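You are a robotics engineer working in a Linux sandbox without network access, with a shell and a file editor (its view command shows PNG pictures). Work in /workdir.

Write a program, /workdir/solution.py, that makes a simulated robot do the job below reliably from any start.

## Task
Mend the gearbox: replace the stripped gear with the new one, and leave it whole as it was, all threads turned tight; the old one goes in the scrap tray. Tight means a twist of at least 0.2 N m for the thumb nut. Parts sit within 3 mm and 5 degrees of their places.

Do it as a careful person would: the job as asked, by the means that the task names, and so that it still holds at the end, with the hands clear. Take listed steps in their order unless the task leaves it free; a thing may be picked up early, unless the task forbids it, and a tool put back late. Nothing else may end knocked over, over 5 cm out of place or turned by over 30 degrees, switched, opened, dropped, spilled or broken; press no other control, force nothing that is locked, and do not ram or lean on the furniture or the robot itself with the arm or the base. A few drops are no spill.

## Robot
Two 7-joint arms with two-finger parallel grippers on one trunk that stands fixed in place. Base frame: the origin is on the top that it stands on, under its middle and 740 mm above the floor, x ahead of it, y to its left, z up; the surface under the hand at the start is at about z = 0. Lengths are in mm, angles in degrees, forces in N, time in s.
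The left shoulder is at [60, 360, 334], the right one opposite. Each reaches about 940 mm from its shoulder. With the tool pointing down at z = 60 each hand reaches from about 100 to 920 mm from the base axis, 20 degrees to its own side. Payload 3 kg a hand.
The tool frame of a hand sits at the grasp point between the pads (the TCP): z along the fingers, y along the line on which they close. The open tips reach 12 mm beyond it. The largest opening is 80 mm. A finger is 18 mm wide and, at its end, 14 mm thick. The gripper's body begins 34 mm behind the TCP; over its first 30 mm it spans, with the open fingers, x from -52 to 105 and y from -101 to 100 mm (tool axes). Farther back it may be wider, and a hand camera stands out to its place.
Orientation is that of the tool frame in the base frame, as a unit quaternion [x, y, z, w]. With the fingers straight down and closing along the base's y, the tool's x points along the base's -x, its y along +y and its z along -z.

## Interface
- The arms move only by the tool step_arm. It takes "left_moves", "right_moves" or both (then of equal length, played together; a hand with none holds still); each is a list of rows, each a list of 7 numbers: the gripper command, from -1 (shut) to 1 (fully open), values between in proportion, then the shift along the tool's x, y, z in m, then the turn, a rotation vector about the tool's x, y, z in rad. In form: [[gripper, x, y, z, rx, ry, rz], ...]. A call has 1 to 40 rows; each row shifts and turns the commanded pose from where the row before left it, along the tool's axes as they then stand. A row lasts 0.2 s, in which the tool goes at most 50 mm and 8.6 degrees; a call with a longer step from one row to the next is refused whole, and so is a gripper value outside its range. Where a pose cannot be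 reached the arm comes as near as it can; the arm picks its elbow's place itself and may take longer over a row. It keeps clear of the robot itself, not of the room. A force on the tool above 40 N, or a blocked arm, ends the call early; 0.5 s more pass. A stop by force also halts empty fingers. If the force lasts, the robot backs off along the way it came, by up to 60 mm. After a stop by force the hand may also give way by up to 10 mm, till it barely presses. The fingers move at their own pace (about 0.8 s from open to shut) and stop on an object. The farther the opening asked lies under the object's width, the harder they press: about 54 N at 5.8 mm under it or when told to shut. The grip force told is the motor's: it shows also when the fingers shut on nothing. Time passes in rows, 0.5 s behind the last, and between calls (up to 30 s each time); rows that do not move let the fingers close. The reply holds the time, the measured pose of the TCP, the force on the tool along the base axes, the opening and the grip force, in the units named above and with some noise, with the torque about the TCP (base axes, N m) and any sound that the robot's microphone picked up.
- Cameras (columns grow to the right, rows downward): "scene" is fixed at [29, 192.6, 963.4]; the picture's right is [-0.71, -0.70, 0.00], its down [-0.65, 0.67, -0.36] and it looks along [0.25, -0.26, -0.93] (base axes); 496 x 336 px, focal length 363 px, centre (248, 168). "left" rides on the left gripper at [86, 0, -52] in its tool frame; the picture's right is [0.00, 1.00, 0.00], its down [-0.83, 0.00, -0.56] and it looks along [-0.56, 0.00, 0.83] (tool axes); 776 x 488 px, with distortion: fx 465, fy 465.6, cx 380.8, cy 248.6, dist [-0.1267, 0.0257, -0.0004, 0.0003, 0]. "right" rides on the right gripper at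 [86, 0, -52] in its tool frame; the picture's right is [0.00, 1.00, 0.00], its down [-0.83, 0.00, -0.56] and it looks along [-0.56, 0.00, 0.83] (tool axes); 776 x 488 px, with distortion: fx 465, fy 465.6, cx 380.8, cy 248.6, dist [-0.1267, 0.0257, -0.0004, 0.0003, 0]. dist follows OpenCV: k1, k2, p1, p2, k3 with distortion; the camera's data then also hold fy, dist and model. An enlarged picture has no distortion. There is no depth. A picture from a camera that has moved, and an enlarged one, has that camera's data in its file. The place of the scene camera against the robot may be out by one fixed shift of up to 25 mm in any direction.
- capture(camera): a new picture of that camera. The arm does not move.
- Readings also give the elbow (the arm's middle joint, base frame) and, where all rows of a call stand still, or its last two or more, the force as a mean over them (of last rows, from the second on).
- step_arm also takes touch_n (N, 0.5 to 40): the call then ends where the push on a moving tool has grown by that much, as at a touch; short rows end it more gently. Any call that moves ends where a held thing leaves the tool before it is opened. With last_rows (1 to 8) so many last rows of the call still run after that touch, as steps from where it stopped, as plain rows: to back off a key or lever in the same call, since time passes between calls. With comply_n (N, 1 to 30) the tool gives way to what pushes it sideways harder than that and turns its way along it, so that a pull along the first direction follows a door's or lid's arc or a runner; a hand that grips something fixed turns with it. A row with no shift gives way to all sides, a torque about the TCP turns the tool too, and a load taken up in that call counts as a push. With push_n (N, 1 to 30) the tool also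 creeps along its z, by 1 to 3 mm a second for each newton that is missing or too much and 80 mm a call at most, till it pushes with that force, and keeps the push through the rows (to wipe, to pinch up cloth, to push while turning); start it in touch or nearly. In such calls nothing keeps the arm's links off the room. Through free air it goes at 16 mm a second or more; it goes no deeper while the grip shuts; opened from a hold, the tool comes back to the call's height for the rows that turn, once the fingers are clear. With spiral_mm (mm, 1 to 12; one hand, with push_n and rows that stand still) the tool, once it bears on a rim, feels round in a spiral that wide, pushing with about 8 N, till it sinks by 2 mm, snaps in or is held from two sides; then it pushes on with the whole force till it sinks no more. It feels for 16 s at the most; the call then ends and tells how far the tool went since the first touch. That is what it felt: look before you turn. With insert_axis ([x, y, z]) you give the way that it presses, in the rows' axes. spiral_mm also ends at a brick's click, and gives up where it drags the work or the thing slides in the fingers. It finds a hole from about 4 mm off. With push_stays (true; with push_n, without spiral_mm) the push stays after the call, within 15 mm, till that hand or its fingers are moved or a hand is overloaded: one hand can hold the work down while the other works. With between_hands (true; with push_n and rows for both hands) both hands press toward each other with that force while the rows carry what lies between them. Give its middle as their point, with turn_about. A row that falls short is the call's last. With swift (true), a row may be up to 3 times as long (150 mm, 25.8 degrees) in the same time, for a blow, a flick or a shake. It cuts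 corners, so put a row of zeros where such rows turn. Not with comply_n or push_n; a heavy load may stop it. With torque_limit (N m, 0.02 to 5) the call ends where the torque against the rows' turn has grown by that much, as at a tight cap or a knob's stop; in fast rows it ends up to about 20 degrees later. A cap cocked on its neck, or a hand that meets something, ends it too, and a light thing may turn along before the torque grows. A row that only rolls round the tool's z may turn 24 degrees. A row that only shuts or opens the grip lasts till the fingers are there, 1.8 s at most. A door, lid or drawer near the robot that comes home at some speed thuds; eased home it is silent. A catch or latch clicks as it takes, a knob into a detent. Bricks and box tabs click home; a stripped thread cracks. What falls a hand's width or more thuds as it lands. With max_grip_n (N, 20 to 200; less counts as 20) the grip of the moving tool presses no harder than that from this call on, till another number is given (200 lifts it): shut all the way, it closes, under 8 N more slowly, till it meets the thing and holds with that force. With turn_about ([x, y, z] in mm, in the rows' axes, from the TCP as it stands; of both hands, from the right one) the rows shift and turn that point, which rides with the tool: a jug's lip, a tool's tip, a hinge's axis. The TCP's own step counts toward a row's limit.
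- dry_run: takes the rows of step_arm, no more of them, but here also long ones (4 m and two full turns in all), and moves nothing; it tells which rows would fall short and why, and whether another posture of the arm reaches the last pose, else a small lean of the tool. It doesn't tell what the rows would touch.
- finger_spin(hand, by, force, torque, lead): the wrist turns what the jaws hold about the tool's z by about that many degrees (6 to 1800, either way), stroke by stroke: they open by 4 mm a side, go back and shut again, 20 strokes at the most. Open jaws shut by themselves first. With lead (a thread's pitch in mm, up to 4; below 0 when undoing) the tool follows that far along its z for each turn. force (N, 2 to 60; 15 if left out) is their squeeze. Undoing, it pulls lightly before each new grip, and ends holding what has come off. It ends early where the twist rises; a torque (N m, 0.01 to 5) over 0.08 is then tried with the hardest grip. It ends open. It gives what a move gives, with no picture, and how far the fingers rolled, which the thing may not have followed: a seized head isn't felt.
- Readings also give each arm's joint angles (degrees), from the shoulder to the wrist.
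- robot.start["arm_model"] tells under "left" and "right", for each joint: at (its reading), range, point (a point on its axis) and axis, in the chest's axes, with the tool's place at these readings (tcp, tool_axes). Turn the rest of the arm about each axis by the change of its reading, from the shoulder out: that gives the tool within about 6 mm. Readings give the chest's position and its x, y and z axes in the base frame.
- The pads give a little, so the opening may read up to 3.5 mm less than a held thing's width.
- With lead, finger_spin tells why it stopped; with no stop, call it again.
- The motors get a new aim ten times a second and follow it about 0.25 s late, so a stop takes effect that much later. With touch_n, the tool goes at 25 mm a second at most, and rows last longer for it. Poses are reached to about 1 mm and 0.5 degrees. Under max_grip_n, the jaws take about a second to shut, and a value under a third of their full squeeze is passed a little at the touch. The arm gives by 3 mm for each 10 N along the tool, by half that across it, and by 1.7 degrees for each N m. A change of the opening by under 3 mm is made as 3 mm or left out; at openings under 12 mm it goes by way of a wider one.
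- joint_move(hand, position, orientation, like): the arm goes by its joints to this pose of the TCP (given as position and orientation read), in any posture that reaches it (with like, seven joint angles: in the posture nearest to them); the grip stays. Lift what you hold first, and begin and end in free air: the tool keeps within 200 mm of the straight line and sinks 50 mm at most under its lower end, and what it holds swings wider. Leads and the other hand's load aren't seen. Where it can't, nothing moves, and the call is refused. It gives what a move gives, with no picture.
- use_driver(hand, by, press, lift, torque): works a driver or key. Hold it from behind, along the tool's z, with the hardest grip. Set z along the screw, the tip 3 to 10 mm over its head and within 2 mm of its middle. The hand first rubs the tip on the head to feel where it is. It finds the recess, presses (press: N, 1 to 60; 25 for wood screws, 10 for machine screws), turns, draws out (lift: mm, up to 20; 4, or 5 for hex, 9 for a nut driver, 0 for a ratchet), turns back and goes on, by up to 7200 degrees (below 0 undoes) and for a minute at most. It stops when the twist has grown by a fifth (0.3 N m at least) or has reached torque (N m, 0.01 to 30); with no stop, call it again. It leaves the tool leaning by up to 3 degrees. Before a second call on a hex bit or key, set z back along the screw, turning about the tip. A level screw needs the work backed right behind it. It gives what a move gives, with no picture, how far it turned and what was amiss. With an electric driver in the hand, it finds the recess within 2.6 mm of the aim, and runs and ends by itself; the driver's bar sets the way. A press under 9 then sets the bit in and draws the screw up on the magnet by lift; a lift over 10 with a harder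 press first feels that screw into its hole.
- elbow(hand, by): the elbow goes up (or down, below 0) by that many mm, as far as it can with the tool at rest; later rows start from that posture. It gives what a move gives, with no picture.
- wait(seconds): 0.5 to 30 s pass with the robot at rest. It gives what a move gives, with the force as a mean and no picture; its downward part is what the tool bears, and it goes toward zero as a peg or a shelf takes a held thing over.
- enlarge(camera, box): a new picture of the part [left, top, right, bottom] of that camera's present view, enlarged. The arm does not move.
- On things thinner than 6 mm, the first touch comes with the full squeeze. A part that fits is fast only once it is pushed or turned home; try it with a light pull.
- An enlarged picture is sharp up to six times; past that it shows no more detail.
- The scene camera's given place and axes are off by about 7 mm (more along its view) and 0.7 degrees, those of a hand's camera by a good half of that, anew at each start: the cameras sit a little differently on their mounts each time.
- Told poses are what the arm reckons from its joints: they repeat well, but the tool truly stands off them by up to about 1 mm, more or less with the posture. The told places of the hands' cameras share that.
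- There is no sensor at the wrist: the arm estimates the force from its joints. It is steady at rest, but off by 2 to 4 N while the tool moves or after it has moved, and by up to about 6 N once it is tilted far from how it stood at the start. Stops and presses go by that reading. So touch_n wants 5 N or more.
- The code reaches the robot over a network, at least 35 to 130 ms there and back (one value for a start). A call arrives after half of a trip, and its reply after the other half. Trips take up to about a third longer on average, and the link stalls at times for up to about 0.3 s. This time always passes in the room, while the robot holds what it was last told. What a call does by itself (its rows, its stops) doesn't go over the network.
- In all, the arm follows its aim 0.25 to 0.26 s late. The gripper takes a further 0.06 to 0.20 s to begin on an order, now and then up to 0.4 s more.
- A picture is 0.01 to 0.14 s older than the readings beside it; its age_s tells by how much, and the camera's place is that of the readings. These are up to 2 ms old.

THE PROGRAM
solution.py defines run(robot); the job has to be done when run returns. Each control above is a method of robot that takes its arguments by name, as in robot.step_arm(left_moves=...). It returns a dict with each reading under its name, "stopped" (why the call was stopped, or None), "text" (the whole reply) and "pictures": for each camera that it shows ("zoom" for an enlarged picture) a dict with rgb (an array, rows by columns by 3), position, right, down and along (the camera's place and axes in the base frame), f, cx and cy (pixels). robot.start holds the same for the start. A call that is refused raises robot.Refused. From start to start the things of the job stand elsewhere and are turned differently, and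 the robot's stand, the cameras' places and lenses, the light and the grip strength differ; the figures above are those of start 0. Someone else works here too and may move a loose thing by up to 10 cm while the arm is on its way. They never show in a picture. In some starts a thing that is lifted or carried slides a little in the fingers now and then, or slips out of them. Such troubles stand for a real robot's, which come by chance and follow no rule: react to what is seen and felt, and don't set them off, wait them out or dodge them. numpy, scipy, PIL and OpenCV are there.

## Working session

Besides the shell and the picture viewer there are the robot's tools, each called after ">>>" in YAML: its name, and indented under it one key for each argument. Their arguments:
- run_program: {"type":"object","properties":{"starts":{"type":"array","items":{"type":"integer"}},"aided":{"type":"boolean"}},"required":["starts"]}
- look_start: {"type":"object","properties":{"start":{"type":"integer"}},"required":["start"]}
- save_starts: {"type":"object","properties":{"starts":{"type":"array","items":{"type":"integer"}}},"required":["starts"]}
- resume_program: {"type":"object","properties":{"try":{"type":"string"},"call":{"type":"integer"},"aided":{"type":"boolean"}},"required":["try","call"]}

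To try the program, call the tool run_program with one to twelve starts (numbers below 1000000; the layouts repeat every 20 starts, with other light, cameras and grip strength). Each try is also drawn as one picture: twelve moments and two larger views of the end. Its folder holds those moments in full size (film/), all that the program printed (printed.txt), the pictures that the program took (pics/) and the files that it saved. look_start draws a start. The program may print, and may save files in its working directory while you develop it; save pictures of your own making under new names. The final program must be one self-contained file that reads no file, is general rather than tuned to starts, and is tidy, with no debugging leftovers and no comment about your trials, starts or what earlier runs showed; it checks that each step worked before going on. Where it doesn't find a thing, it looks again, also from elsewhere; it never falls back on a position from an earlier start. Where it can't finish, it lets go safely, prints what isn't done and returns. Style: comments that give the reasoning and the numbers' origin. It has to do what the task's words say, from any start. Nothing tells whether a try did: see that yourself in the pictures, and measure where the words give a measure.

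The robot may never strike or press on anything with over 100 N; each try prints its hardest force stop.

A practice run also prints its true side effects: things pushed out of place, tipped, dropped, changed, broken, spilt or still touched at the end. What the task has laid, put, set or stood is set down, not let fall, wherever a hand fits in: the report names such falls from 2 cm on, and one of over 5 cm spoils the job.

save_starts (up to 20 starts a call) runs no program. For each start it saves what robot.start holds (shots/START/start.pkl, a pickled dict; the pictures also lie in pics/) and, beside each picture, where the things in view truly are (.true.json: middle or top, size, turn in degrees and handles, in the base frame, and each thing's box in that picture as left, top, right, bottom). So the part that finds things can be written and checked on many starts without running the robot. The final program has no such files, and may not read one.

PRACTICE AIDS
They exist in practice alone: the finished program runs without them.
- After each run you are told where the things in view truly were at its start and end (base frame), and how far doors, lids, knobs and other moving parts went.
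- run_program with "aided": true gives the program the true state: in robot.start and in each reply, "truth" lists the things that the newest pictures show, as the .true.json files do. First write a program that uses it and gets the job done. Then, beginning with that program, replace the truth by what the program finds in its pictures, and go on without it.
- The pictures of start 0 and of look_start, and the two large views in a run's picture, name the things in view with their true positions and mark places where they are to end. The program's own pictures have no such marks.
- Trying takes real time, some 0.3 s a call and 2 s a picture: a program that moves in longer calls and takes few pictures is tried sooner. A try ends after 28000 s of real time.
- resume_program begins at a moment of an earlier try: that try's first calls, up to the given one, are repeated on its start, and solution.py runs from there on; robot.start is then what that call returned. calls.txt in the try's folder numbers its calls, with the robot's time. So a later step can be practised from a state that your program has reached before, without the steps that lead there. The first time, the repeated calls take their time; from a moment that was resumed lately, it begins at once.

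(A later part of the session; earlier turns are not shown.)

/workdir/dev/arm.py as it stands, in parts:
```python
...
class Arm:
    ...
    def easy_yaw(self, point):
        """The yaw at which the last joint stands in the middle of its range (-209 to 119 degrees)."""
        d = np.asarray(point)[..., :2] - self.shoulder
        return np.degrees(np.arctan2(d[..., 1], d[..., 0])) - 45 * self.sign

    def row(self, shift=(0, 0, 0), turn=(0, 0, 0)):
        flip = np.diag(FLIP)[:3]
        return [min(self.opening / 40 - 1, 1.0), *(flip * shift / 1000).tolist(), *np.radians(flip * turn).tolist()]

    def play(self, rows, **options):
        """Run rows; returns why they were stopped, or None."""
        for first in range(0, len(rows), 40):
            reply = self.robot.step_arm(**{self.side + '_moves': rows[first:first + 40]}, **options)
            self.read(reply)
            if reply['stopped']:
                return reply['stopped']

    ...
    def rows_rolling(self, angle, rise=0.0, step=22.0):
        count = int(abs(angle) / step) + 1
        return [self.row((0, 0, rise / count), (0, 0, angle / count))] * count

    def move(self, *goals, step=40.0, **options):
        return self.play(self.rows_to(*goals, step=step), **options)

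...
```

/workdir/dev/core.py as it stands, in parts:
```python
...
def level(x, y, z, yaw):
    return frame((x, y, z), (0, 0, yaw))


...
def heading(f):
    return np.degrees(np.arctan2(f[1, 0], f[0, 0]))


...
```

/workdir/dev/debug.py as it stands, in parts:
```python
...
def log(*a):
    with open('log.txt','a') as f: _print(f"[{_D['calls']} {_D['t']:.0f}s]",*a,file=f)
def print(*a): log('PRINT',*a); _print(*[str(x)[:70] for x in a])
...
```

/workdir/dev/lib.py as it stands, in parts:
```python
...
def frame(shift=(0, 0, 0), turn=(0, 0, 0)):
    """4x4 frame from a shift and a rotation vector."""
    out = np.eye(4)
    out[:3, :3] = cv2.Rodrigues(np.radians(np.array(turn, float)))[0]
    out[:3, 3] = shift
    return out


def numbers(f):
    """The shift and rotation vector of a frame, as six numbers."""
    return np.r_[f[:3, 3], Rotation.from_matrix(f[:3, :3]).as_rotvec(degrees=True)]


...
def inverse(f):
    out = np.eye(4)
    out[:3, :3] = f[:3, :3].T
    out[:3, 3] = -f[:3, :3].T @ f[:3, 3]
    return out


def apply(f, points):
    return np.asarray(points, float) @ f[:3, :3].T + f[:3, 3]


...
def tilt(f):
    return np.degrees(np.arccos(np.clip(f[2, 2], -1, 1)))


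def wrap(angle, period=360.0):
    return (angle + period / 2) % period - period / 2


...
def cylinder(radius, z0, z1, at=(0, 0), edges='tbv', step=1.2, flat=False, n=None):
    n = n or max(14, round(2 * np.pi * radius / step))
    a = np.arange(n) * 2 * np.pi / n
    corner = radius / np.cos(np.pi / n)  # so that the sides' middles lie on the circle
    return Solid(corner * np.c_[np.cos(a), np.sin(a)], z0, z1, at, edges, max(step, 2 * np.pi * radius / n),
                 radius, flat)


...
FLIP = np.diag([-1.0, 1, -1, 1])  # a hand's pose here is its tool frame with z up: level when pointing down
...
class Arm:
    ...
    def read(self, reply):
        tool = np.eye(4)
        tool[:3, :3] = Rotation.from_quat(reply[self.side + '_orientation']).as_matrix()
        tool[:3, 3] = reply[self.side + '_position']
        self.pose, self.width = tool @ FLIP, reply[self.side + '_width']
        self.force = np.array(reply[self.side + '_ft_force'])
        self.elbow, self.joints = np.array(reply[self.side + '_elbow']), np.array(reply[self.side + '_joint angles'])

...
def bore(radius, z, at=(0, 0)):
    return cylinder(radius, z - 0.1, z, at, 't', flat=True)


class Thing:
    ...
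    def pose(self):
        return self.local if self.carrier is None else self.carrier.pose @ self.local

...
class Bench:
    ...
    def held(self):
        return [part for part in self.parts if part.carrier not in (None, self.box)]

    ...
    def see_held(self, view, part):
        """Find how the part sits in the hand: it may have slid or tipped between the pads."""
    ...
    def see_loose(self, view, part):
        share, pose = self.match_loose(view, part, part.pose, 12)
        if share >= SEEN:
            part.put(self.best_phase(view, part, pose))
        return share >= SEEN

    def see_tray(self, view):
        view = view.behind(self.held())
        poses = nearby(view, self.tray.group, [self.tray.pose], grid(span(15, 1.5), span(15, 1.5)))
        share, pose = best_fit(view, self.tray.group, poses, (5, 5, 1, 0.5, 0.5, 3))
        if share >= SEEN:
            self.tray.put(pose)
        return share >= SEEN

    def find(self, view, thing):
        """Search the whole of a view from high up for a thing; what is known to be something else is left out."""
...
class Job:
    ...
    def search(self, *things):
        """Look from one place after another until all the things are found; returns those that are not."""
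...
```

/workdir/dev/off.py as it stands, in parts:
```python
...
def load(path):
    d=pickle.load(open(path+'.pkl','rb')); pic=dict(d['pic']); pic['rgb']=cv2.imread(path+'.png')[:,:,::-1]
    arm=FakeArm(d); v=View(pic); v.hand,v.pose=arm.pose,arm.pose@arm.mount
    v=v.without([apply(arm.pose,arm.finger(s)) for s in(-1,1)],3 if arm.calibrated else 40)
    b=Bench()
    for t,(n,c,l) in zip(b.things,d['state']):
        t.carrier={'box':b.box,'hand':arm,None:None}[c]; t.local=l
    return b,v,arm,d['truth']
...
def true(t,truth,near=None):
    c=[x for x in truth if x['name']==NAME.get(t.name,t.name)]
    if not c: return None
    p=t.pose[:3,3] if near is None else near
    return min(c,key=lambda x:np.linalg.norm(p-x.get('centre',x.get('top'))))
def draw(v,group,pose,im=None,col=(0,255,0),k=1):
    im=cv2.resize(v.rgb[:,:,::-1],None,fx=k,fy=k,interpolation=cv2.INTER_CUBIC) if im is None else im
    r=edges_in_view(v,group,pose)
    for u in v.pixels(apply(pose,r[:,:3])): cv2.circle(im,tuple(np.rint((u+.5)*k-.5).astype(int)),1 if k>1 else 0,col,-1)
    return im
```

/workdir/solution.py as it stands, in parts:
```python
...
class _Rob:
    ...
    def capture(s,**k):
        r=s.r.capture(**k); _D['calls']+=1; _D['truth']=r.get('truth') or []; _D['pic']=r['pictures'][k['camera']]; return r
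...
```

View /workdir/dev/v.png

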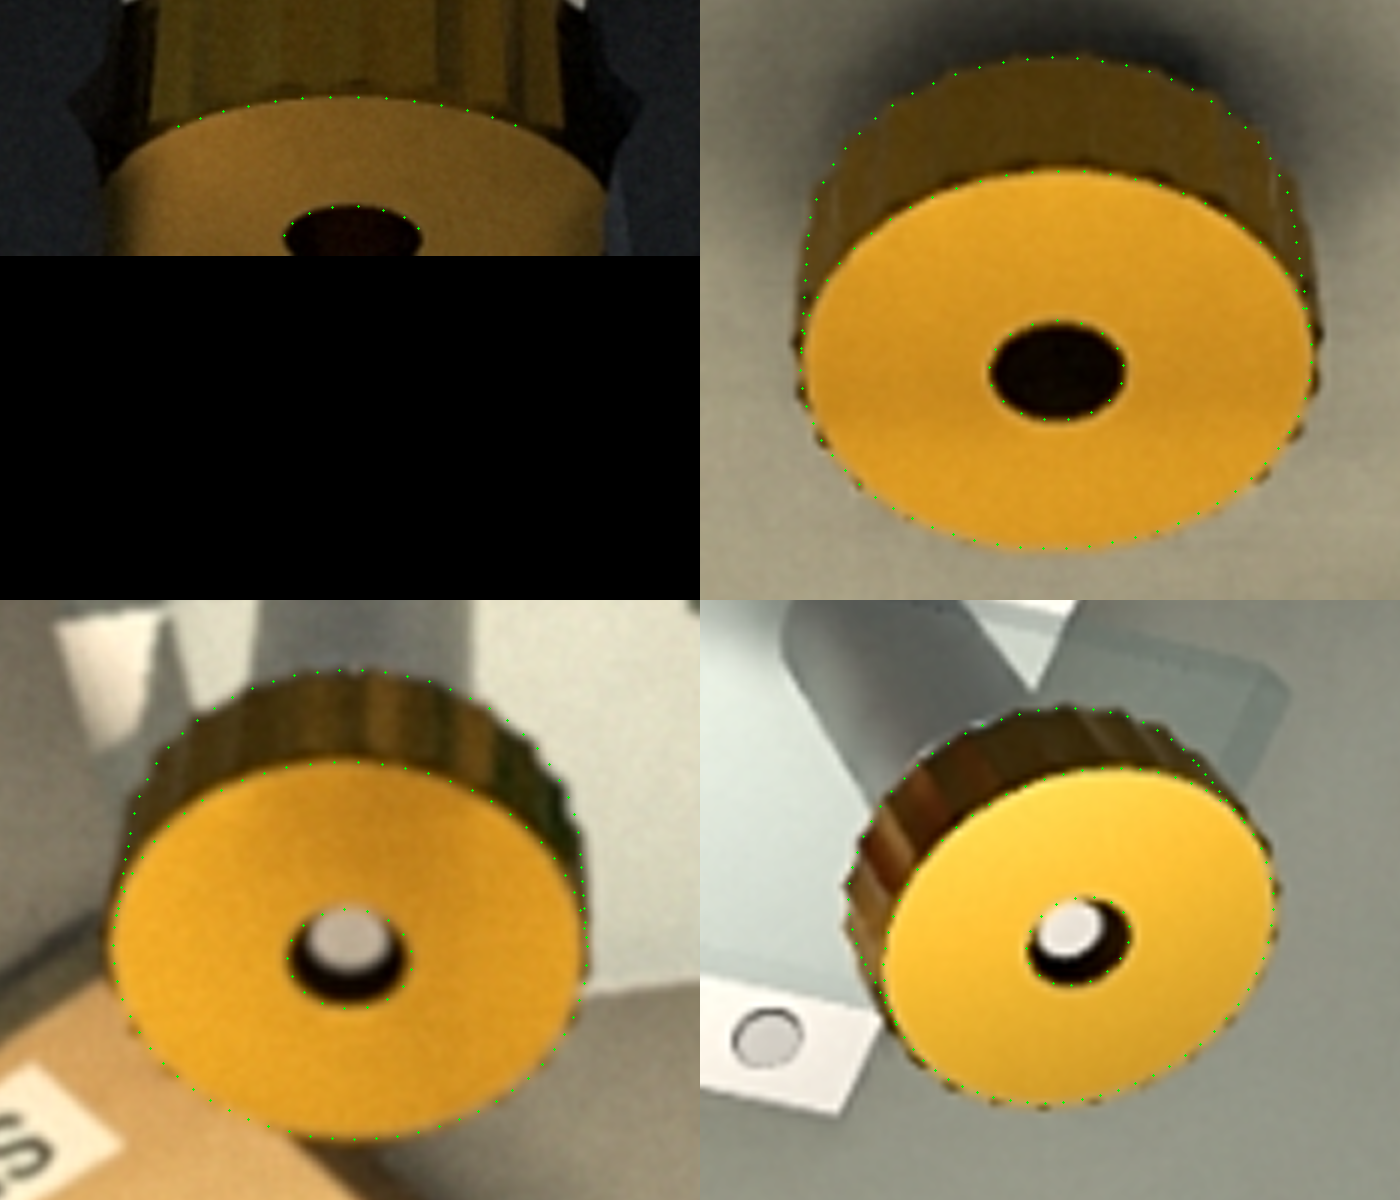

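```bash
cd /workdir/dev; cat > t11.py <<'E'
from off import *
import re
from multiprocessing import Pool
cases=[]
for run in sorted(glob.glob('/workdir/runs/02[01]_*')):
    L=open(run+'/log.txt').read().split('\n')
    for i,l in enumerate(L):
        m=re.search(r'LOOK (\d+)',l)
        if m and 'thumb nut' in L[i+1] and ('see_held' in L[i+1] or 'see_loose' in L[i+1]) and '020_start0' not in run:
            cases.append((f'{run}/v{int(m.group(1)):03}','held' if 'see_held' in L[i+1] else 'loose'))
print(len(cases))
P=[(12.5,12.5,5.2,3.3),(12.5,12.8,5.2,3.3),(12.6,12.9,5.0,3.3),(12.6,12.8,5.0,3.4),(12.7,12.9,5.0,3.4),(12.6,13.0,5.0,3.4)]
def one(c):
    out=[]
    b,v,arm,tr=load(c[0])
    n=b.held()[0] if c[1]=='held' else min([n for n in b.nuts if n.local is not None],key=lambda n:np.linalg.norm(n.pose[:2,3]-arm.pose[:2,3]))
    l0=n.local.copy()
    for rt,rs,zb,rb in P:
        n.local=l0.copy()
        n.solids=[cylinder(rt,zb,14,edges='t'),cylinder(rs,zb,13.5,edges='bv',flat=True),bore(rb,14)]; n.group=[(n.solids,np.eye(4))]
        ok=b.see_held(v,n) if c[1]=='held' else b.see_loose(v,n)
        t=true(n,tr); e=arm.pose[:3,:3].T@(apply(n.pose,(0,0,7))-t['centre'])
        out.append(np.r_[e,tilt(n.pose),ok])
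    return out
R=np.array(Pool(8).map(one,cases))
for kind in('held','loose'):
    k=np.array([c[1]==kind for c in cases])
    for j,p in enumerate(P): print(kind,p,R[k,j].mean(0),R[k,j].std(0)[:3])
E
nproc; time python t11.py
```

```text
2
116
held (12.5, 12.5, 5.2, 3.3) [-0.88  0.12  0.93  0.95  1.  ] [0.75 0.51 0.69]
held (12.5, 12.8, 5.2, 3.3) [0.36 0.1  0.3  0.93 1.  ] [1.12 0.5  1.02]
held (12.6, 12.9, 5.0, 3.3) [ 1.76  0.09 -0.6   1.13  1.  ] [0.99 0.49 0.85]
held (12.6, 12.8, 5.0, 3.4) [ 1.2   0.09 -0.24  0.89  1.  ] [0.85 0.5  0.72]
held (12.7, 12.9, 5.0, 3.4) [ 1.72  0.09 -0.6   1.01  1.  ] [0.93 0.5  0.85]
held (12.6, 13.0, 5.0, 3.4) [ 2.19  0.08 -0.83  1.2   1.  ] [0.88 0.49 0.84]
loose (12.5, 12.5, 5.2, 3.3) [-0.87  0.06  1.28  1.37  1.  ] [0.86 0.6  0.81]
loose (12.5, 12.8, 5.2, 3.3) [-0.02  0.08  0.31  0.85  1.  ] [0.57 0.56 0.54]
loose (12.6, 12.9, 5.0, 3.3) [ 0.81  0.07 -0.77  0.84  1.  ] [0.57 0.57 0.58]
loose (12.6, 12.8, 5.0, 3.4) [ 0.58  0.06 -0.5   1.05  1.  ] [0.67 0.58 0.64]
loose (12.7, 12.9, 5.0, 3.4) [ 1.07  0.06 -1.17  1.11  1.  ] [0.68 0.57 0.64]
loose (12.6, 13.0, 5.0, 3.4) [ 1.09  0.07 -1.09  0.75  1.  ] [0.54 0.56 0.59]
real	0m30.383s
user	0m58.197s
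sys	0m1.453s
```

```bash
cd /workdir; cat > dev/js.py <<'E'
import sys,re
s,side,a,b=sys.argv[1],sys.argv[2],int(sys.argv[3]),int(sys.argv[4])
last=None
for l in open(f'runs/{s}/log.txt'):
    m=re.match(r'\[(\d+) \d+s\]    ([lr]) n=(\d+).*?\[ *([-\d. ]+)\] yaw ([-\d.]+) tilt ([\d.]+).* j \[([-\d ]+)\]',l)
    if not m or m.group(2)!=side or not a<=int(m.group(1))<=b: continue
    j=list(map(int,m.group(7).split()))
    if last is None or abs(j[2]-last[2])>8 or abs(j[1]-last[1])>15:
        print(m.group(1),'n',m.group(3),*[round(float(x)) for x in m.group(4).split()],'yaw',round(float(m.group(5))),'|',*j); last=j
E
python dev/js.py 021_start6 l 0 280 | awk 'NR<14 || $1>100' | head -50; python - <<'E'
import pickle
s=pickle.load(open('/workdir/shots/0/start.pkl','rb'))
print(s['arm_model']['left'])
E
```

```text
2 n 1 560 -67 310 yaw 0 | 36 20 5 94 -2 65 42
3 n 7 350 0 411 yaw 0 | 34 -4 8 111 20 96 40
5 n 10 189 -119 182 yaw -10 | 48 6 26 135 -4 42 68
9 n 12 165 -126 177 yaw -150 | 44 9 36 134 -24 46 -51
11 n 12 191 -118 180 yaw 140 | 30 8 45 136 -9 42 -139
13 n 31 350 0 410 yaw 0 | 9 -4 32 110 21 97 39
15 n 21 244 -206 140 yaw -140 | 34 29 39 117 -27 43 -50
20 n 6 244 -206 80 yaw -79 | 49 33 23 116 -21 35 7
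21 n 8 244 -206 81 yaw 129 | 25 44 48 114 -48 45 -129
22 n 13 245 -206 81 yaw -2 | 63 30 8 117 -8 33 74
23 n 12 244 -205 82 yaw 129 | 25 44 49 114 -48 44 -129
24 n 13 245 -206 82 yaw -3 | 63 30 9 117 -8 33 74
25 n 12 245 -205 82 yaw 128 | 25 44 49 114 -48 45 -129
114 n 4 142 -28 84 yaw 146 | 13 16 57 154 -40 22 -107
115 n 5 143 -28 84 yaw -163 | 23 12 48 155 -29 19 -64
118 n 4 142 -28 83 yaw 147 | 13 16 57 154 -40 21 -106
165 n 7 240 15 60 yaw -133 | 16 16 38 155 -39 16 -42
166 n 3 238 15 24 yaw -133 | 26 23 26 151 -52 12 -32
169 n 4 239 15 75 yaw -133 | 11 13 44 156 -32 17 -48
171 n 6 191 -115 140 yaw -150 | 16 18 56 138 -26 35 -57
174 n 6 191 -113 80 yaw -149 | 26 27 44 136 -39 30 -48
179 n 3 362 -67 29 yaw -150 | 16 36 34 128 -44 27 -64
184 n 7 200 -132 122 yaw -132 | 26 21 46 134 -28 34 -38
187 n 6 201 -131 62 yaw -132 | 33 30 37 132 -39 28 -31
191 n 16 392 56 68 yaw -36 | 18 17 20 146 -21 19 22
197 n 16 180 -97 123 yaw -140 | 21 16 52 142 -25 30 -47
199 n 2 181 -97 84 yaw -140 | 28 22 43 141 -35 27 -40
204 n 15 433 155 78 yaw -80 | -6 14 31 150 -24 19 -34
206 n 7 434 154 33 yaw -80 | 2 22 21 147 -35 14 -25
208 n 4 434 154 93 yaw -80 | -9 11 35 151 -19 21 -38
210 n 22 299 328 620 yaw 0 | -21 -49 12 115 10 113 -9
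235 n 7 350 220 370 yaw 0 | -17 -53 34 150 27 79 0
236 n 18 345 -361 101 yaw -88 | -90 -65 141 61 39 65 -35
242 n 15 181 -98 110 yaw -144 | -55 -18 133 142 28 29 -88
246 n 21 181 -97 63 yaw -144 | -62 -25 142 140 38 25 -96
249 n 4 181 -97 123 yaw -144 | -51 -16 129 142 25 30 -86
251 n 16 392 56 84 yaw -39 | -70 -31 119 142 54 34 -34
253 n 2 392 56 45 yaw -39 | -77 -36 128 140 62 31 -40
259 n 3 201 -131 92 yaw -135 | -61 -26 138 133 35 31 -85
{'at': [1.5, -20.98, 0.32, 138.04, 0.14, 62.94, 1.8], 'range': [[-164.0, 164.0], [-99.0, 99.0], [-164.0, 164.0], [6.0, 174.0], [-164.0, 164.0], [-33.0, 179.0], [-209.0, 119.0]], 'point': [[60.0, 360.0, 0.0], [60.0, 360.0, 0.0], [-53.1, 363.0, 295.1], [23.9, 360.5, 324.6], [403.2, 348.7, 223.4], [403.2, 348.7, 223.4], [491.2, 346.0, 116.4]], 'axis': [[0.0, 0.0, -1.0], [0.0262, 0.9997, 0.0], [0.3579, -0.0094, -0.9337], [0.0315, 0.9995, 0.002], [-0.8901, 0.0271, 0.455], [0.0304, 0.9995, -0.0002], [0.0001, 0.0002, 1.0]], 'slides': [False, False, False, False, False, False, False], 'tcp': [491.2, 346.0, 16.4], 'tool_axes': [[-1.0, -0.0009, 0.0001], [-0.0009, 1.0, -0.0002], [-0.0001, -0.0002, -1.0]]}
```

```bash
cd /workdir; cat > dev/xhead.py <<'E'

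# ---- experiment helpers
np.set_printoptions(suppress=True,precision=1,linewidth=200)
class R:
    def __init__(s,r):
        s.r=r; s.Refused=r.Refused; s.start=dict(r.wait(seconds=0.5)); s.start['pictures']={k:r.capture(camera=k)['pictures'][k] for k in('left','right')}
    def __getattr__(s,n): return getattr(s.r,n)
def show(tag,a,stop=None): print(tag,a.side[0],a.pose[:3,3],f'yaw {heading(a.pose):.1f} tilt {tilt(a.pose):.1f} w {a.width}','j',a.joints.round().astype(int),'el',a.elbow.round().astype(int),(stop or '')[:90])
E
cat > dev/x1.py <<'E'
def run(robot):
    robot=R(robot); a=Arm(robot,'left'); show('0',a)
    def el(by=300):
        r=robot.elbow(hand='left',by=by); a.read(r); show('elbow t=%.1f'%r['time_s'],a,r['stopped'])
    el()
    for p in ((345,-300,160,-88),(181,-98,160,-144),(434,250,160,-40),(200,0,160,150),(350,220,370,0),(300,330,620,0)):
        s=a.move(level(*p)); show('move',a,s); el()
    a.move(level(350,220,370,0)); show('gate',a)
    r=robot.joint_move(hand='left',position=[350,220,370],orientation=[0,1,0,0],like=[26,-45,0,150,0,75,26]); a.read(r); show('jm t=%.1f'%r['time_s'],a,r['stopped']); print(r['text'][:300])
E
cd dev; cat core.py arm.py xhead.py x1.py > ../solution.py; sed -n '233,238p' ../runs/021_start6/calls.txt | cut -c1-150
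```

```text
233 473.8 s capture
234 480.0 s step_arm
235 482.1 s step_arm
236 486.3 s step_arm
237 486.4 s capture
238 488.3 s step_arm
```

>>> resume_program:
  try: "021_start3"
  call: 3
  aided: true

```text
start 3: the program ran to its end; ended at 40 s after 18 calls; force stops 0; side effects: none; picture: runs/022_start3/film.png
truly, at the start (base frame, mm): gearbox base middle [316.0, 31.0, 39.0], turned -75.0 degrees; red gear middle [300.0, 92.0, 44.0], turned -75.0 degrees; new gear middle [278.0, -172.0, 24.0], turned -58.0 degrees; blue gear middle [321.0, 15.0, 49.0], turned -75.0 degrees; green gear middle [332.0, -28.0, 49.0], turned -75.0 degrees; clear cover middle [316.0, 31.0, 70.0], turned -75.0 degrees; thumb nut middle [290.0, 130.0, 72.0], turned -75.0 degrees; stripped gear middle [313.0, 54.0, 44.0], turned -75.0 degrees; scrap top [297.0, 280.0, 4.0], turned -69.0 degrees; gearbox leaflet middle [519.0, -40.0, 133.0], turned -89.0 degrees; scrap tray middle [297.0, 280.0, 14.0], turned -69.0 degrees; gear board middle [226.0, -182.0, 12.0], turned -103.0 degrees
truly, at the end (base frame, mm): gearbox base middle [316.0, 31.0, 39.0], turned -75.0 degrees; red gear middle [300.0, 92.0, 44.0], turned -75.0 degrees; new gear middle [278.0, -172.0, 24.0], turned -58.0 degrees; blue gear middle [321.0, 15.0, 49.0], turned -75.0 degrees; green gear middle [332.0, -28.0, 49.0], turned -75.0 degrees; clear cover middle [316.0, 31.0, 70.0], turned -75.0 degrees; thumb nut middle [290.0, 130.0, 72.0], turned -75.0 degrees; thumb nut middle [343.0, -67.0, 72.0], turned -75.0 degrees; stripped gear middle [313.0, 54.0, 44.0], turned -75.0 degrees; scrap top [297.0, 280.0, 4.0], turned -69.0 degrees; scrap tray middle [297.0, 280.0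, 14.0], turned -69.0 degrees; gearbox leaflet middle [519.0, -40.0, 133.0], turned -89.0 degrees
0 l [350.   -0.5 409.4] yaw 0.1 tilt 29.9 w 80.0 j [ 21  -4  20 111  21  96  39] el [100 314 655] 
elbow t=9.0 l [350.   -0.5 409.4] yaw 0.1 tilt 29.9 w 80.0 j [ 21  -4  20 111  21  96  39] el [100 314 655] 
move l [ 344.1 -299.8  161.2] yaw -88.1 tilt 0.2 w 80.0 j [ 46  44  26  84 -22  58 -10] el [221 137 510] 
elbow t=13.1 l [ 343.9 -299.7  159.9] yaw -87.9 tilt 0.0 w 80.0 j [ 53  42  17  84 -14  56 -14] el [202 129 516] 
move l [182.1 -97.4 160.4] yaw -144.1 tilt 0.2 w 80.0 j [ 38   5  36 142  -6  34 -65] el [105 263 642] 
elbow t=16.2 l [182.1 -97.5 160.4] yaw -144.1 tilt 0.1 w 80.0 j [ 38   5  36 142  -6  34 -65] el [105 262 642] 
move l [434.5 249.9 159.1] yaw -39.8 tilt 0.5 w 80.0 j [  4  -8  13 158   4  30 -26] el [ 96 339 658] 
elbow t=20.5 l [434.3 249.7 159.2] yaw -40.0 tilt 0.4 w 80.0 j [  4  -8  13 158   4  30 -26] el [ 96 339 658] 
move l [199.8   0.3 158.6] yaw 150.0 tilt 0.3 w 80.0 j [  52   -9   18  158    5   30 -144] el [ 59 320 658] 
elbow t=26.4 l [200.    0.4 158.7] yaw 150.2 tilt 0.2 w 80.0 j [  52   -9   18  159    5   30 -144] el [ 58 321 658] 
move l [350.9 220.2 369.5] yaw -0.2 tilt 0.2 w 80.0 j [ -4 -48  24 151  18  75   8] el [-120  314  603] 
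elbow t=33.7 l [351.1 219.8 370. ] yaw -0.3 tilt 0.2 w 80.0 j [ 12 -44  12 152   8  72  17] el [-101  378  617] 
move l [299.8 329.6 619.8] yaw 0.1 tilt 0.1 w 80.0 j [  8 -47   0 116   0 111   8] el [-112  386  610] 
elbow t=36.6 l [300.  329.5 619.6] yaw 0.1 tilt 0.2 w 80.0 j [  8 -47   0 115   0 111   8] el [-112  386  611] 
gate l [349.7 219.3 369.9] yaw 0.1 tilt 0.4 w 80.0 j [ 11 -44  12 151   9  73  18] el [-102  374  617] 
jm t=39.7 l [349.7 220.5 370. ] yaw 0.1 tilt 0.2 w 80.0 j [ 23 -43   3 152   2  72  24] el [-86 417 621] 
time_s: 39.7
left_position: [349.7, 220.5, 370.0]
left_orientation: [-0.001, 1.0, 0.001, -0.001]
left_ft_force: [0.6, 1.8, 3.1]
left_wrist_torque: [-0.18, 0.01, -0.1]
left_width: 80.0
left_grasp_force: 0.1
left_joint angles: [22.7, -43.3, 2.6, 151.7, 1.9, 71.7, 24.1]
left_elbow: [-86.0, 417.1, 620.9
```

```bash
cd /workdir/dev; cat > kin.py <<'E'
from off import *
M=pickle.load(open('/workdir/shots/0/start.pkl','rb'))['arm_model']
def fk(side,q,all=False):
    m=M[side]; T=np.eye(4); pts=[]
    for a,p,x,v in zip(m['at'],m['point'],m['axis'],q):
        pts.append(apply(T,p)+[0,0,334]); T=T@frame(p)@frame(turn=np.array(x)*(v-a))@frame(-np.array(p))
    t=np.eye(4); t[:3,:3]=np.array(m['tool_axes']).T; t[:3,3]=m['tcp']
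    t=frame((0,0,334))@T@t@FLIP
    return (t,np.array(pts)) if all else t
def ik(side,T,q0,fix=None):
    lo,hi=np.array(M[side]['range']).T
    def r(q):
        e=numbers(inverse(T)@fk(side,q)); return np.r_[e[:3],e[3:]*5,(q-q0)*0.002,[] if fix is None else [q[2]-fix]]
    s=least_squares(r,np.clip(q0,lo+1,hi-1),bounds=(lo,hi)); return s.x,np.abs(s.fun[:6]).max()
if __name__=='__main__':
  for q in ([-54,25,48,153,-62,21,-4],[-40,32,81,153,-60,37,-72],[-65,12,108,157,-24,28,15],[-94,-10,146,157,21,16,-154],[-55,-18,133,142,28,29,-88],[-90,-65,141,61,39,65,-35],[16,18,56,138,-26,35,-57],[-114,48,150,152,-23,73,32]):
    q=np.array(q,float); T=fk('left',q); T2=T.copy(); T2[2,3]=max(200,T[2,3]); q,_=ik('left',T2,q)
    az=np.degrees(np.arctan2(T[1,3]-360,T[0,3]-60))
    g,e=ik('left',T2,np.array([-az,q[1]*(1 if abs(q[2])<90 else -1),0,q[3],0,q[5],wrap(heading(T)-az+45)-45]),0)
    P=np.array([fk('left',q+(g-q)*s) for s in np.linspace(0,1,21)]); d=P[:,:3,3]-T2[:3,3]
    print(T2[:3,3].round(),q.round(),g.round(),'dev',d.min(0).round(),d.max(0).round(),'tilt',max(map(tilt,P)).round())
E
python kin.py
```

```text
[432. 313. 200.] [-14. -18.  23. 159.  11.  39. -56.] [  7. -17.  -0. 159.   0.  38. -48.] dev [-0. -0. -0.] [1. 0. 2.] tilt 1.0
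[304.  52. 200.] [-58.  43. 106. 152. -53.  55. -75.] [  52.  -14.   -0.  157.    0.   37. -114.] dev [ -69.   -0. -135.] [ 0. 72.  0.] tilt 26.0
[325.  68. 200.] [-77.  25. 121. 155. -32.  42.  21.] [ 48. -14.  -0. 156.   1.  37.  -2.] dev [ -39.   -0. -105.] [ 2. 49.  0.] tilt 17.0
[323.  75. 200.] [-110.   16.  156.  157.  -10.   39. -132.] [  47.  -15.   -0.  157.    0.   38. -139.] dev [-34.  -0. -94.] [ 3. 42.  0.] tilt 15.0
[186. -91. 200.] [-59.   2. 133. 142.  -2.  40. -66.] [ 74.  -1.  -0. 142.   0.  40. -68.] dev [ -1.  -0. -13.] [1. 4. 0.] tilt 2.0
[ 352. -358.  200.] [-89. -58. 138.  59.  36.  73. -34.] [ 68.  51.   0.  61.   0.  68. -20.] dev [-173.  -35.   -0.] [ 98. 190. 661.] tilt 52.0
[ 193. -112.  200.] [ 13.   4.  61. 138.  -5.  41. -72.] [ 74.   2.  -0. 138.   0.  41. -76.] dev [-0. -0. -5.] [ 0.  2. -0.] tilt 1.0
[343. 192. 354.] [-114.   48.  150.  152.  -23.   73.   32.] [ 31. -41.   0. 153.  -0.  68.  11.] dev [ -69.  -23. -223.] [ 8. 59.  0.] tilt 44.0
```

```bash
cd /workdir; cat > dev/x1.py <<'E'
def run(robot):
    robot=R(robot); a=Arm(robot,'left'); show('0',a)
    def el(by=300):
        r=robot.elbow(hand='left',by=by); a.read(r); show('elbow t=%.1f'%r['time_s'],a,r['stopped'])
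    def jm(p,like):
        try:
            r=robot.joint_move(hand='left',position=p,orientation=[0,1,0,0],like=like); a.read(r); show('jm t=%.1f'%r['time_s'],a,r['stopped']); print(r['text'].split('chest axes')[-1][50:300])
        except robot.Refused as e: print('refused',e)
    p=a.pose.copy(); p[2,3]=140
    s=a.move(p,level(380,0,140,0),level(380,0,250,0)); show('neutral',a,s)
    el()
    jm([380,0,250],[48,0,0,135,0,45,48])
    jm([350,220,370],[26,-44,0,151,0,73,26])
    s=a.move(level(300,330,620,0)); show('park',a,s)
    s=a.move(level(350,220,370,0)); show('gate',a,s)
    jm([380,0,250],[48,0,0,135,0,45,48])
E
cd dev; cat core.py arm.py xhead.py x1.py > ../solution.py; tail -3 ../runs/021_start6/calls.txt;  tail -2 ../runs/021_start12/calls.txt
```

```text
441 897.3 s step_arm
442 897.5 s capture
443 901.8 s step_arm
363 779.1 s capture
364 784.3 s step_arm
```

>>> resume_program:
  try: "021_start3"
  call: 185
  aided: true

```text
start 3: the program ran to its end; ended at 448 s after 10 calls; force stops 0; side effects: none; picture: runs/023_start3/film.png
truly, at the start (base frame, mm): gearbox base middle [316.0, 31.0, 39.0], turned -75.0 degrees; red gear middle [300.0, 92.0, 44.0], turned -75.0 degrees; new gear middle [278.0, -172.0, 24.0], turned -58.0 degrees; blue gear middle [321.0, 15.0, 49.0], turned -75.0 degrees; green gear middle [332.0, -28.0, 49.0], turned -75.0 degrees; clear cover middle [316.0, 31.0, 70.0], turned -75.0 degrees; thumb nut middle [290.0, 130.0, 72.0], turned -75.0 degrees; stripped gear middle [313.0, 54.0, 44.0], turned -75.0 degrees; scrap top [297.0, 280.0, 4.0], turned -69.0 degrees; gearbox leaflet middle [519.0, -40.0, 133.0], turned -89.0 degrees; scrap tray middle [297.0, 280.0, 14.0], turned -69.0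 degrees; gear board middle [226.0, -182.0, 12.0], turned -103.0 degrees
truly, at the end (base frame, mm): gearbox base middle [316.0, 32.0, 39.0], turned -74.0 degrees; red gear middle [299.0, 92.0, 44.0], turned -74.0 degrees; new gear middle [309.0, 54.0, 44.0], turned -146.0 degrees; blue gear middle [320.0, 15.0, 49.0], turned -90.0 degrees; green gear middle [332.0, -28.0, 49.0], turned -74.0 degrees; clear cover middle [140.0, 70.0, 10.0], turned 135.0 degrees; thumb nut middle [154.0, 155.0, 7.0], turned -169.0 degrees; thumb nut middle [167.0, -56.0, 7.0], turned 77.0 degrees; stripped gear middle [299.0, 282.0, 19.0], turned -6.0 degrees; scrap top [297.0, 280.0, 4.0], turned -69.0 degrees; gearbox leaflet middle [519.0, -40.0, 133.0], turned -89.0 degrees; gear board middle [226.0, -182.0, 12.0], turned -103.0 degrees; scrap tray middle [297.0, 280.0, 14.0], turned -69.0 degrees
0 l [319.   15.1 121.4] yaw -152.5 tilt 0.8 w 26.9 j [-28  24  74 148 -43  33 -69] el [226 358 615] 
neutral l [379.2  -0.1 250.6] yaw 0.2 tilt 0.3 w 26.9 j [ -2  -8  50 138   8  48  43] el [ 71 297 654] 
elbow t=437.4 l [379.4   0.  250.2] yaw 0.1 tilt 0.3 w 26.9 j [ -2  -8  50 137   8  48  43] el [ 72 297 654] 
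jm t=439.7 l [379.5  -0.3 250.6] yaw 0.2 tilt 0.4 w 26.9 j [ 45  -5   3 138   0  47  48] el [ 95 319 656] 
0]]
head pan, tilt: [19.9, 66.3]
jm t=441.6 l [349.9 220.3 369.6] yaw 0.0 tilt 0.3 w 26.9 j [ 25 -43   0 152   1  71  25] el [-82 426 621] 
0.0, 1.0]]
head pan, tilt: [19.9, 66.3]
park l [299.7 328.5 621. ] yaw -0.1 tilt 0.2 w 26.9 j [ 22 -47  -6 115  -5 112  16] el [-101  435  608] 
gate l [349.6 221.3 369.3] yaw 0.0 tilt 0.4 w 26.9 j [ 24 -43   1 152   1  72  25] el [-83 422 621] 
jm t=447.5 l [380.1  -0.2 250.2] yaw 0.1 tilt 0.3 w 26.9 j [ 46  -5   3 137   0  48  48] el [ 96 317 656] 
0.0, 1.0]]
head pan, tilt: [19.9, 66.3]
```

>>> resume_program:
  try: "021_start6"
  call: 442
  aided: true

```text
start 6: the program ran to its end; ended at 918 s after 10 calls; force stops 0; side effects: none; picture: runs/024_start6/film.png
truly, at the start (base frame, mm): gearbox base middle [193.0, -118.0, 39.0], turned -60.0 degrees; red gear middle [161.0, -64.0, 44.0], turned -60.0 degrees; new gear middle [348.0, -356.0, 24.0], turned 68.0 degrees; blue gear middle [201.0, -133.0, 49.0], turned -60.0 degrees; green gear middle [224.0, -172.0, 49.0], turned -60.0 degrees; clear cover middle [193.0, -118.0, 70.0], turned -60.0 degrees; thumb nut middle [142.0, -30.0, 72.0], turned -60.0 degrees; thumb nut middle [244.0, -206.0, 72.0], turned -60.0 degrees; stripped gear middle [184.0, -97.0, 44.0], turned -60.0 degrees; scrap top [292.0, 165.0, 4.0], turned -115.0 degrees; gearbox leaflet middle [579.0, -122.0, 133.0], turned -91.0 degrees; gear board middle [333.0, -328.0, 12.0], turned -82.0 degrees
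truly, at the end (base frame, mm): gearbox base middle [192.0, -116.0, 39.0], turned -60.0 degrees; red gear middle [160.0, -62.0, 44.0], turned -60.0 degrees; new gear middle [180.0, -97.0, 44.0], turned 12.0 degrees; blue gear middle [200.0, -131.0, 49.0], turned -60.0 degrees; green gear middle [223.0, -170.0, 49.0], turned -60.0 degrees; clear cover middle [192.0, -117.0, 69.0], turned -60.0 degrees; thumb nut middle [141.0, -28.0, 72.0], turned -71.0 degrees; thumb nut middle [242.0, -205.0, 72.0], turned -163.0 degrees; stripped gear middle [292.0, 172.0, 19.0], turned 9.0 degrees; scrap top [292.0, 165.0, 4.0], turned -115.0 degrees; gearbox leaflet middle [579.0, -122.0, 133.0], turned -91.0 degrees; scrap tray middle [292.0, 165.0, 14.0], turned -115.0 degrees; gear board middle [333.0, -328.0, 12.0], turned -82.0 degrees
0 l [140.9 -26.9 139.7] yaw -179.8 tilt 0.1 w 33.0 j [-55   5 131 157  -9  27 -95] el [ 96 303 654] 
neutral l [379.8   0.4 250.3] yaw 0.1 tilt 0.0 w 33.0 j [-62  14 111 137 -17  49  61] el [149 365 648] 
elbow t=906.4 l [379.6   0.1 250.3] yaw 0.0 tilt 0.1 w 33.0 j [-74   9 123 137 -10  48  56] el [128 347 653] 
jm t=910.6 l [380.2   0.  250.1] yaw 0.1 tilt 0.3 w 33.0 j [ 43  -5   6 137   0  48  48] el [ 95 317 656] 
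0]]
jm t=912.5 l [349.5 220.5 370.1] yaw 0.1 tilt 0.2 w 33.0 j [ 25 -43   1 152   0  71  25] el [-83 425 620] 
0.0, 1.0]]
park l [329.3 267.9 478.8] yaw -0.1 tilt 0.1 w 33.0 j [ 18 -50   0 139   0  90  18] el [-118  419  601] stopped in row 5 (left hand): the arm was blocked (forearm on something outside); the comm
gate l [350.2 219.5 369.9] yaw -0.1 tilt 0.1 w 33.0 j [ 20 -43   5 152   4  72  22] el [-90 406 620] 
jm t=918.2 l [379.8  -0.2 249.8] yaw -0.1 tilt 0.2 w 33.0 j [ 45  -5   3 138   0  48  48] el [ 96 318 656] 
0.0, 1.0]]
hardest press of base, trunk or arm so far: 43 N
stops so far: 1
```

```bash
cd /workdir; ls runs/024_start6/film | head -20; cat runs/024_start6/printed.txt | tail -5; grep -rl "wallx" runs/*/*.txt | head
```

```text
00_0s.png
01_47s.png
02_76s.png
03_120s.png
04_171s.png
05_214s.png
06_300s.png
07_373s.png
08_512s.png
09_705s.png
10_785s.png
11_918s.png
gate l [350.2 219.5 369.9] yaw -0.1 tilt 0.1 w 33.0 j [ 20 -43   5 152   4  72  22] el [-90 406 620] 
jm t=918.2 l [379.8  -0.2 249.8] yaw -0.1 tilt 0.2 w 33.0 j [ 45  -5   3 138   0  48  48] el [ 96 318 656] 
0.0, 1.0]]
hardest press of base, trunk or arm so far: 43 N
stops so far: 1
```

View /workdir/runs/024_start6/film.png

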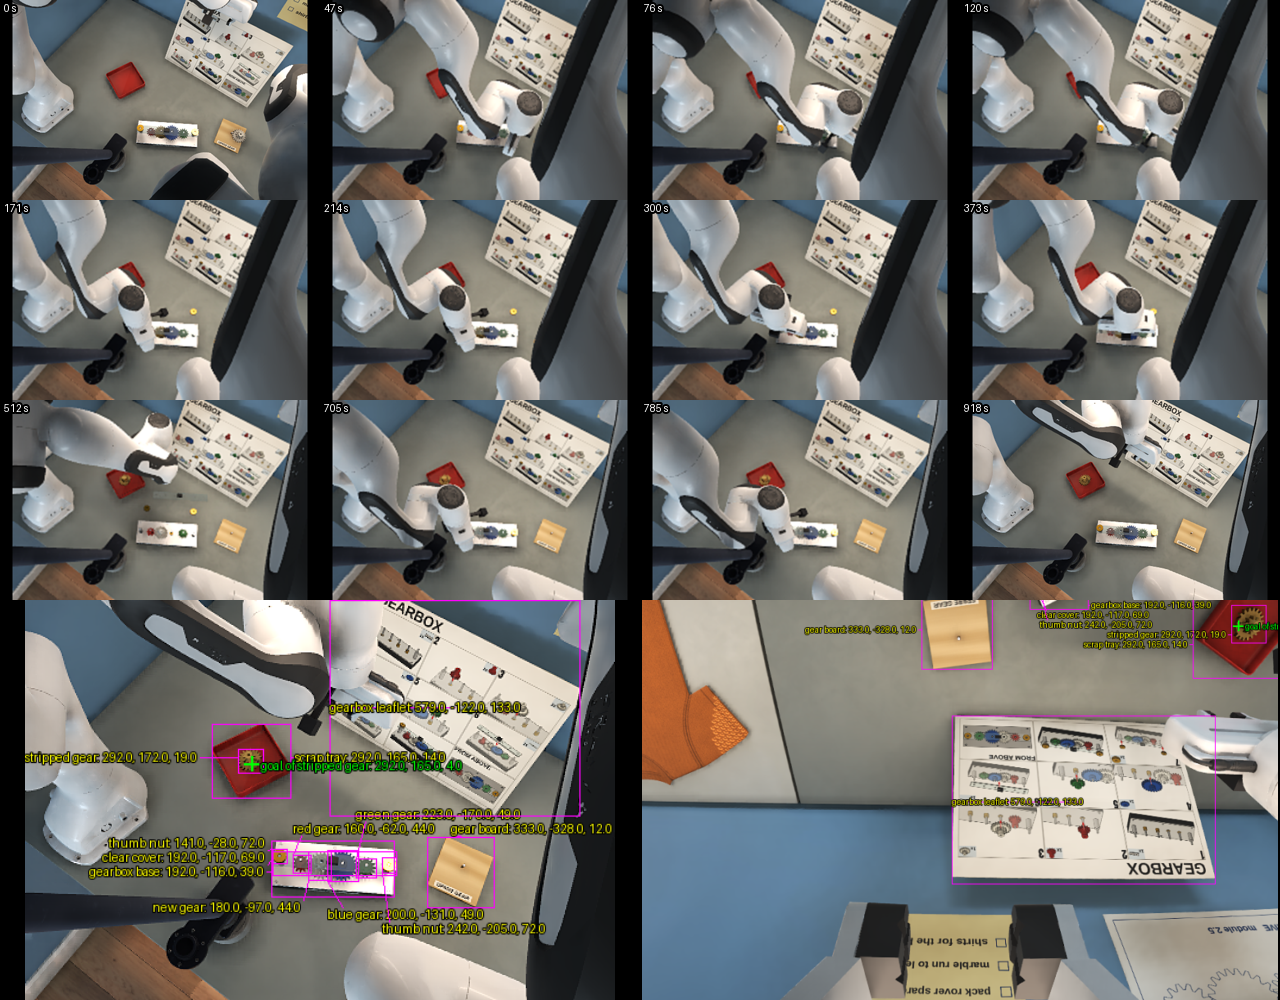

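```bash
cd /workdir; python - <<'E'
import re,glob
for f in sorted(glob.glob('runs/02[01]_*/log.txt')):
    s=''
    for l in open(f):
        if 'SCREW_ON' in l: s+=' |'
        if 'torque_limit' in l:
            m=re.search(r'stopped in row (\d+)',l); s+=' '+(m.group(1) if m else '-')
    print(f[5:16],s)
E
cd dev; cat > t10.py <<'E'
from off import *
ims=[]
for p in ('021_start1/v006','021_start1/v024','021_start10/v024','021_start6/v023'):
    b,v,arm,tr=load('/workdir/runs/'+p)
    if b.tray.local is None: b.find(v,b.tray)
    else: b.see_tray(v)
    im=draw(v,b.tray.group,b.tray.pose,k=1); t=true(b.tray,tr)
    if t: im=draw(v,b.tray.group,level(*t['top'][:2],0,t['yaw']),im,(255,255,0))
    ims.append(im)
cv2.imwrite('v.png',np.vstack([np.hstack(ims[:2]),np.hstack(ims[2:])]))
E
python t10.py
```

```text
020_start0/  | | | | | | | |
020_start2/  | 6 7 | 6 6
020_start5/  | 12 14 | 14 4
021_start1/ 
021_start10  | 6 8 | 5 7
021_start11  | 13 5 | - - - - - - - - - - | 4 4
021_start12  | 3 - 9 9 | 8 10
021_start13  | - - - - - - - 11 11 | 4 16
021_start14  | 6 6 | | 6 15
021_start3/ 
021_start4/  | 5 - 6 8 | - - - 11 6
021_start6/  | 4 14 | 7 7
021_start7/  | | 5 - 6 7 | | 11 5
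021_start8/  | | 16 4 | | | | 9 11
021_start9/ 
```

View /workdir/dev/v.png

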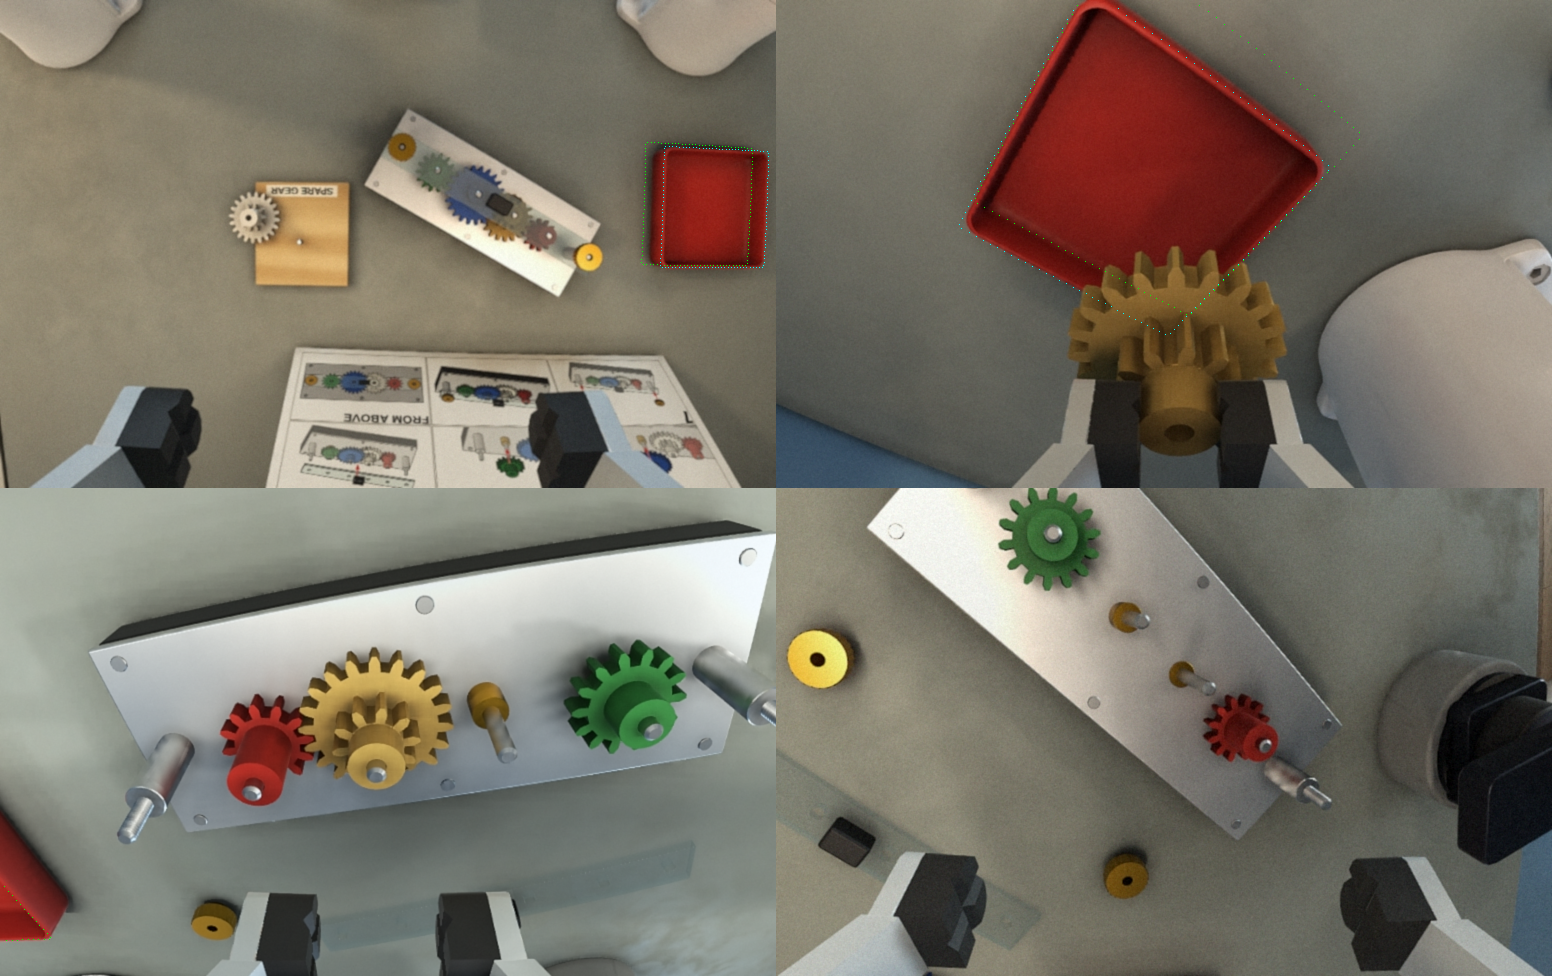

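```bash
cd /workdir; grep -B3 -A1 torque_limit runs/021_start5/log.txt runs/020_start5/log.txt 2>/dev/null | cut -c24-170 | head -12
cat > dev/x1.py <<'E'
def run(robot):
    robot=R(robot); arms=[Arm(robot,'left'),Arm(robot,'right')]; a=min(arms,key=lambda a:a.pose[2,3]); show('0',a)
    P=a.pose[:3,3].copy()
    def nut():
        r=robot.capture(camera=a.side); t=[x for x in r['truth'] if x['name']=='thumb nut']; t=min(t,key=lambda x:np.linalg.norm(x['centre']-P))
        b=[x['yaw'] for x in r['truth'] if x['name']=='gearbox base']
        return t['yaw'],t['centre'][2],b
    def go(rows,**o):
        r=robot.step_arm(**{a.side+'_moves':rows},**o); a.read(r); return r
    y0=a.easy_yaw(P)+20
    for k in range(7):
        a.opening=33; a.play([a.row()]+a.rows_rolling(wrap(y0-heading(a.pose)))); a.move(level(*P,y0))
        t0=go([a.row()]*2)[a.side+'_wrist_torque'][2]; n0=nut()
        a.opening=0; r=go([a.row()],max_grip_n=60); t1=r[a.side+'_wrist_torque'][2]; h0=heading(a.pose)
        if k<5:
            r=go(a.rows_rolling(-40,0,3),torque_limit=0.4)
            print(k,'open',t0,'shut',t1,'end',r[a.side+'_wrist_torque'][2],'hand',round(wrap(heading(a.pose)-h0),1),'nut',n0,nut(),(r['stopped'] or '')[:18])
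        else:
            out=[]
            for i in range(10):
                r=go([a.row(turn=(0,0,-1.5)),a.row()]); out.append((round(wrap(heading(a.pose)-h0),1),r[a.side+'_wrist_torque'][2]))
            print(k,'open',t0,'shut',t1,*[f'{x}:{y}' for x,y in out],n0,nut())
E
cd dev; cat core.py arm.py xhead.py x1.py > ../solution.py
```

```text
-[231 540s] STROKE_RANGE thumb nut
-[231 540s]   -> [-13.3 226.7]
-[232 542s]    r n=7  [299.8  84.6  81.1] yaw 126.9 tilt 0.3 w 32.7 F [-0.6 -1.  -1. ] j [ 24  24  34 135 -29  28 -45] 
:[233 546s]    r n=16 {'max_grip_n': 60, 'torque_limit': 0.4} [298.9  85.8  80.1] yaw 100.7 tilt 0.3 w 23.1 F [-1.8 -0.2  0.4] j [ 30  23  29 135 -
-[234 548s]    r n=3  [298.6  85.6  80.1] yaw 126.8 tilt 0.2 w 33.0 F [0.1 0.1 0.7] j [ 25  24  33 135 -30  28 -44] 
:[235 552s]    r n=16 {'max_grip_n': 60, 'torque_limit': 0.4} [299.5  84.5  79.9] yaw 95.4 tilt 0.1 w 23.1 F [ 0.  -0.3 -0.3] j [ 31  23  28 135 -2
-[236 554s]    r n=1  [299.5  84.6  79.8] yaw 95.4 tilt 0.1 w 33.0 F [ 0.3 -1.  -0.5] j [ 31  23  28 135 -24  26 -17] 

-[274 665s] STROKE_RANGE thumb nut
-[274 665s]   -> [-228.2   11.8]
-[275 667s]    l n=7  [ 301.8 -118.1   80.5] yaw -87.7 tilt 0.2 w 32.7 F [-0.8 -0.7  0.4] j [ 23  30  38 128 -35  32   0] 
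:[276 672s]    l n=16 {'max_grip_n': 60, 'torque_limit': 0.4} [ 300.3 -117.7   80.6] yaw -117.0 tilt 0.1 w 23.1 F [-1.4 -2.3 -0.6] j [ 18  32  43 1
```

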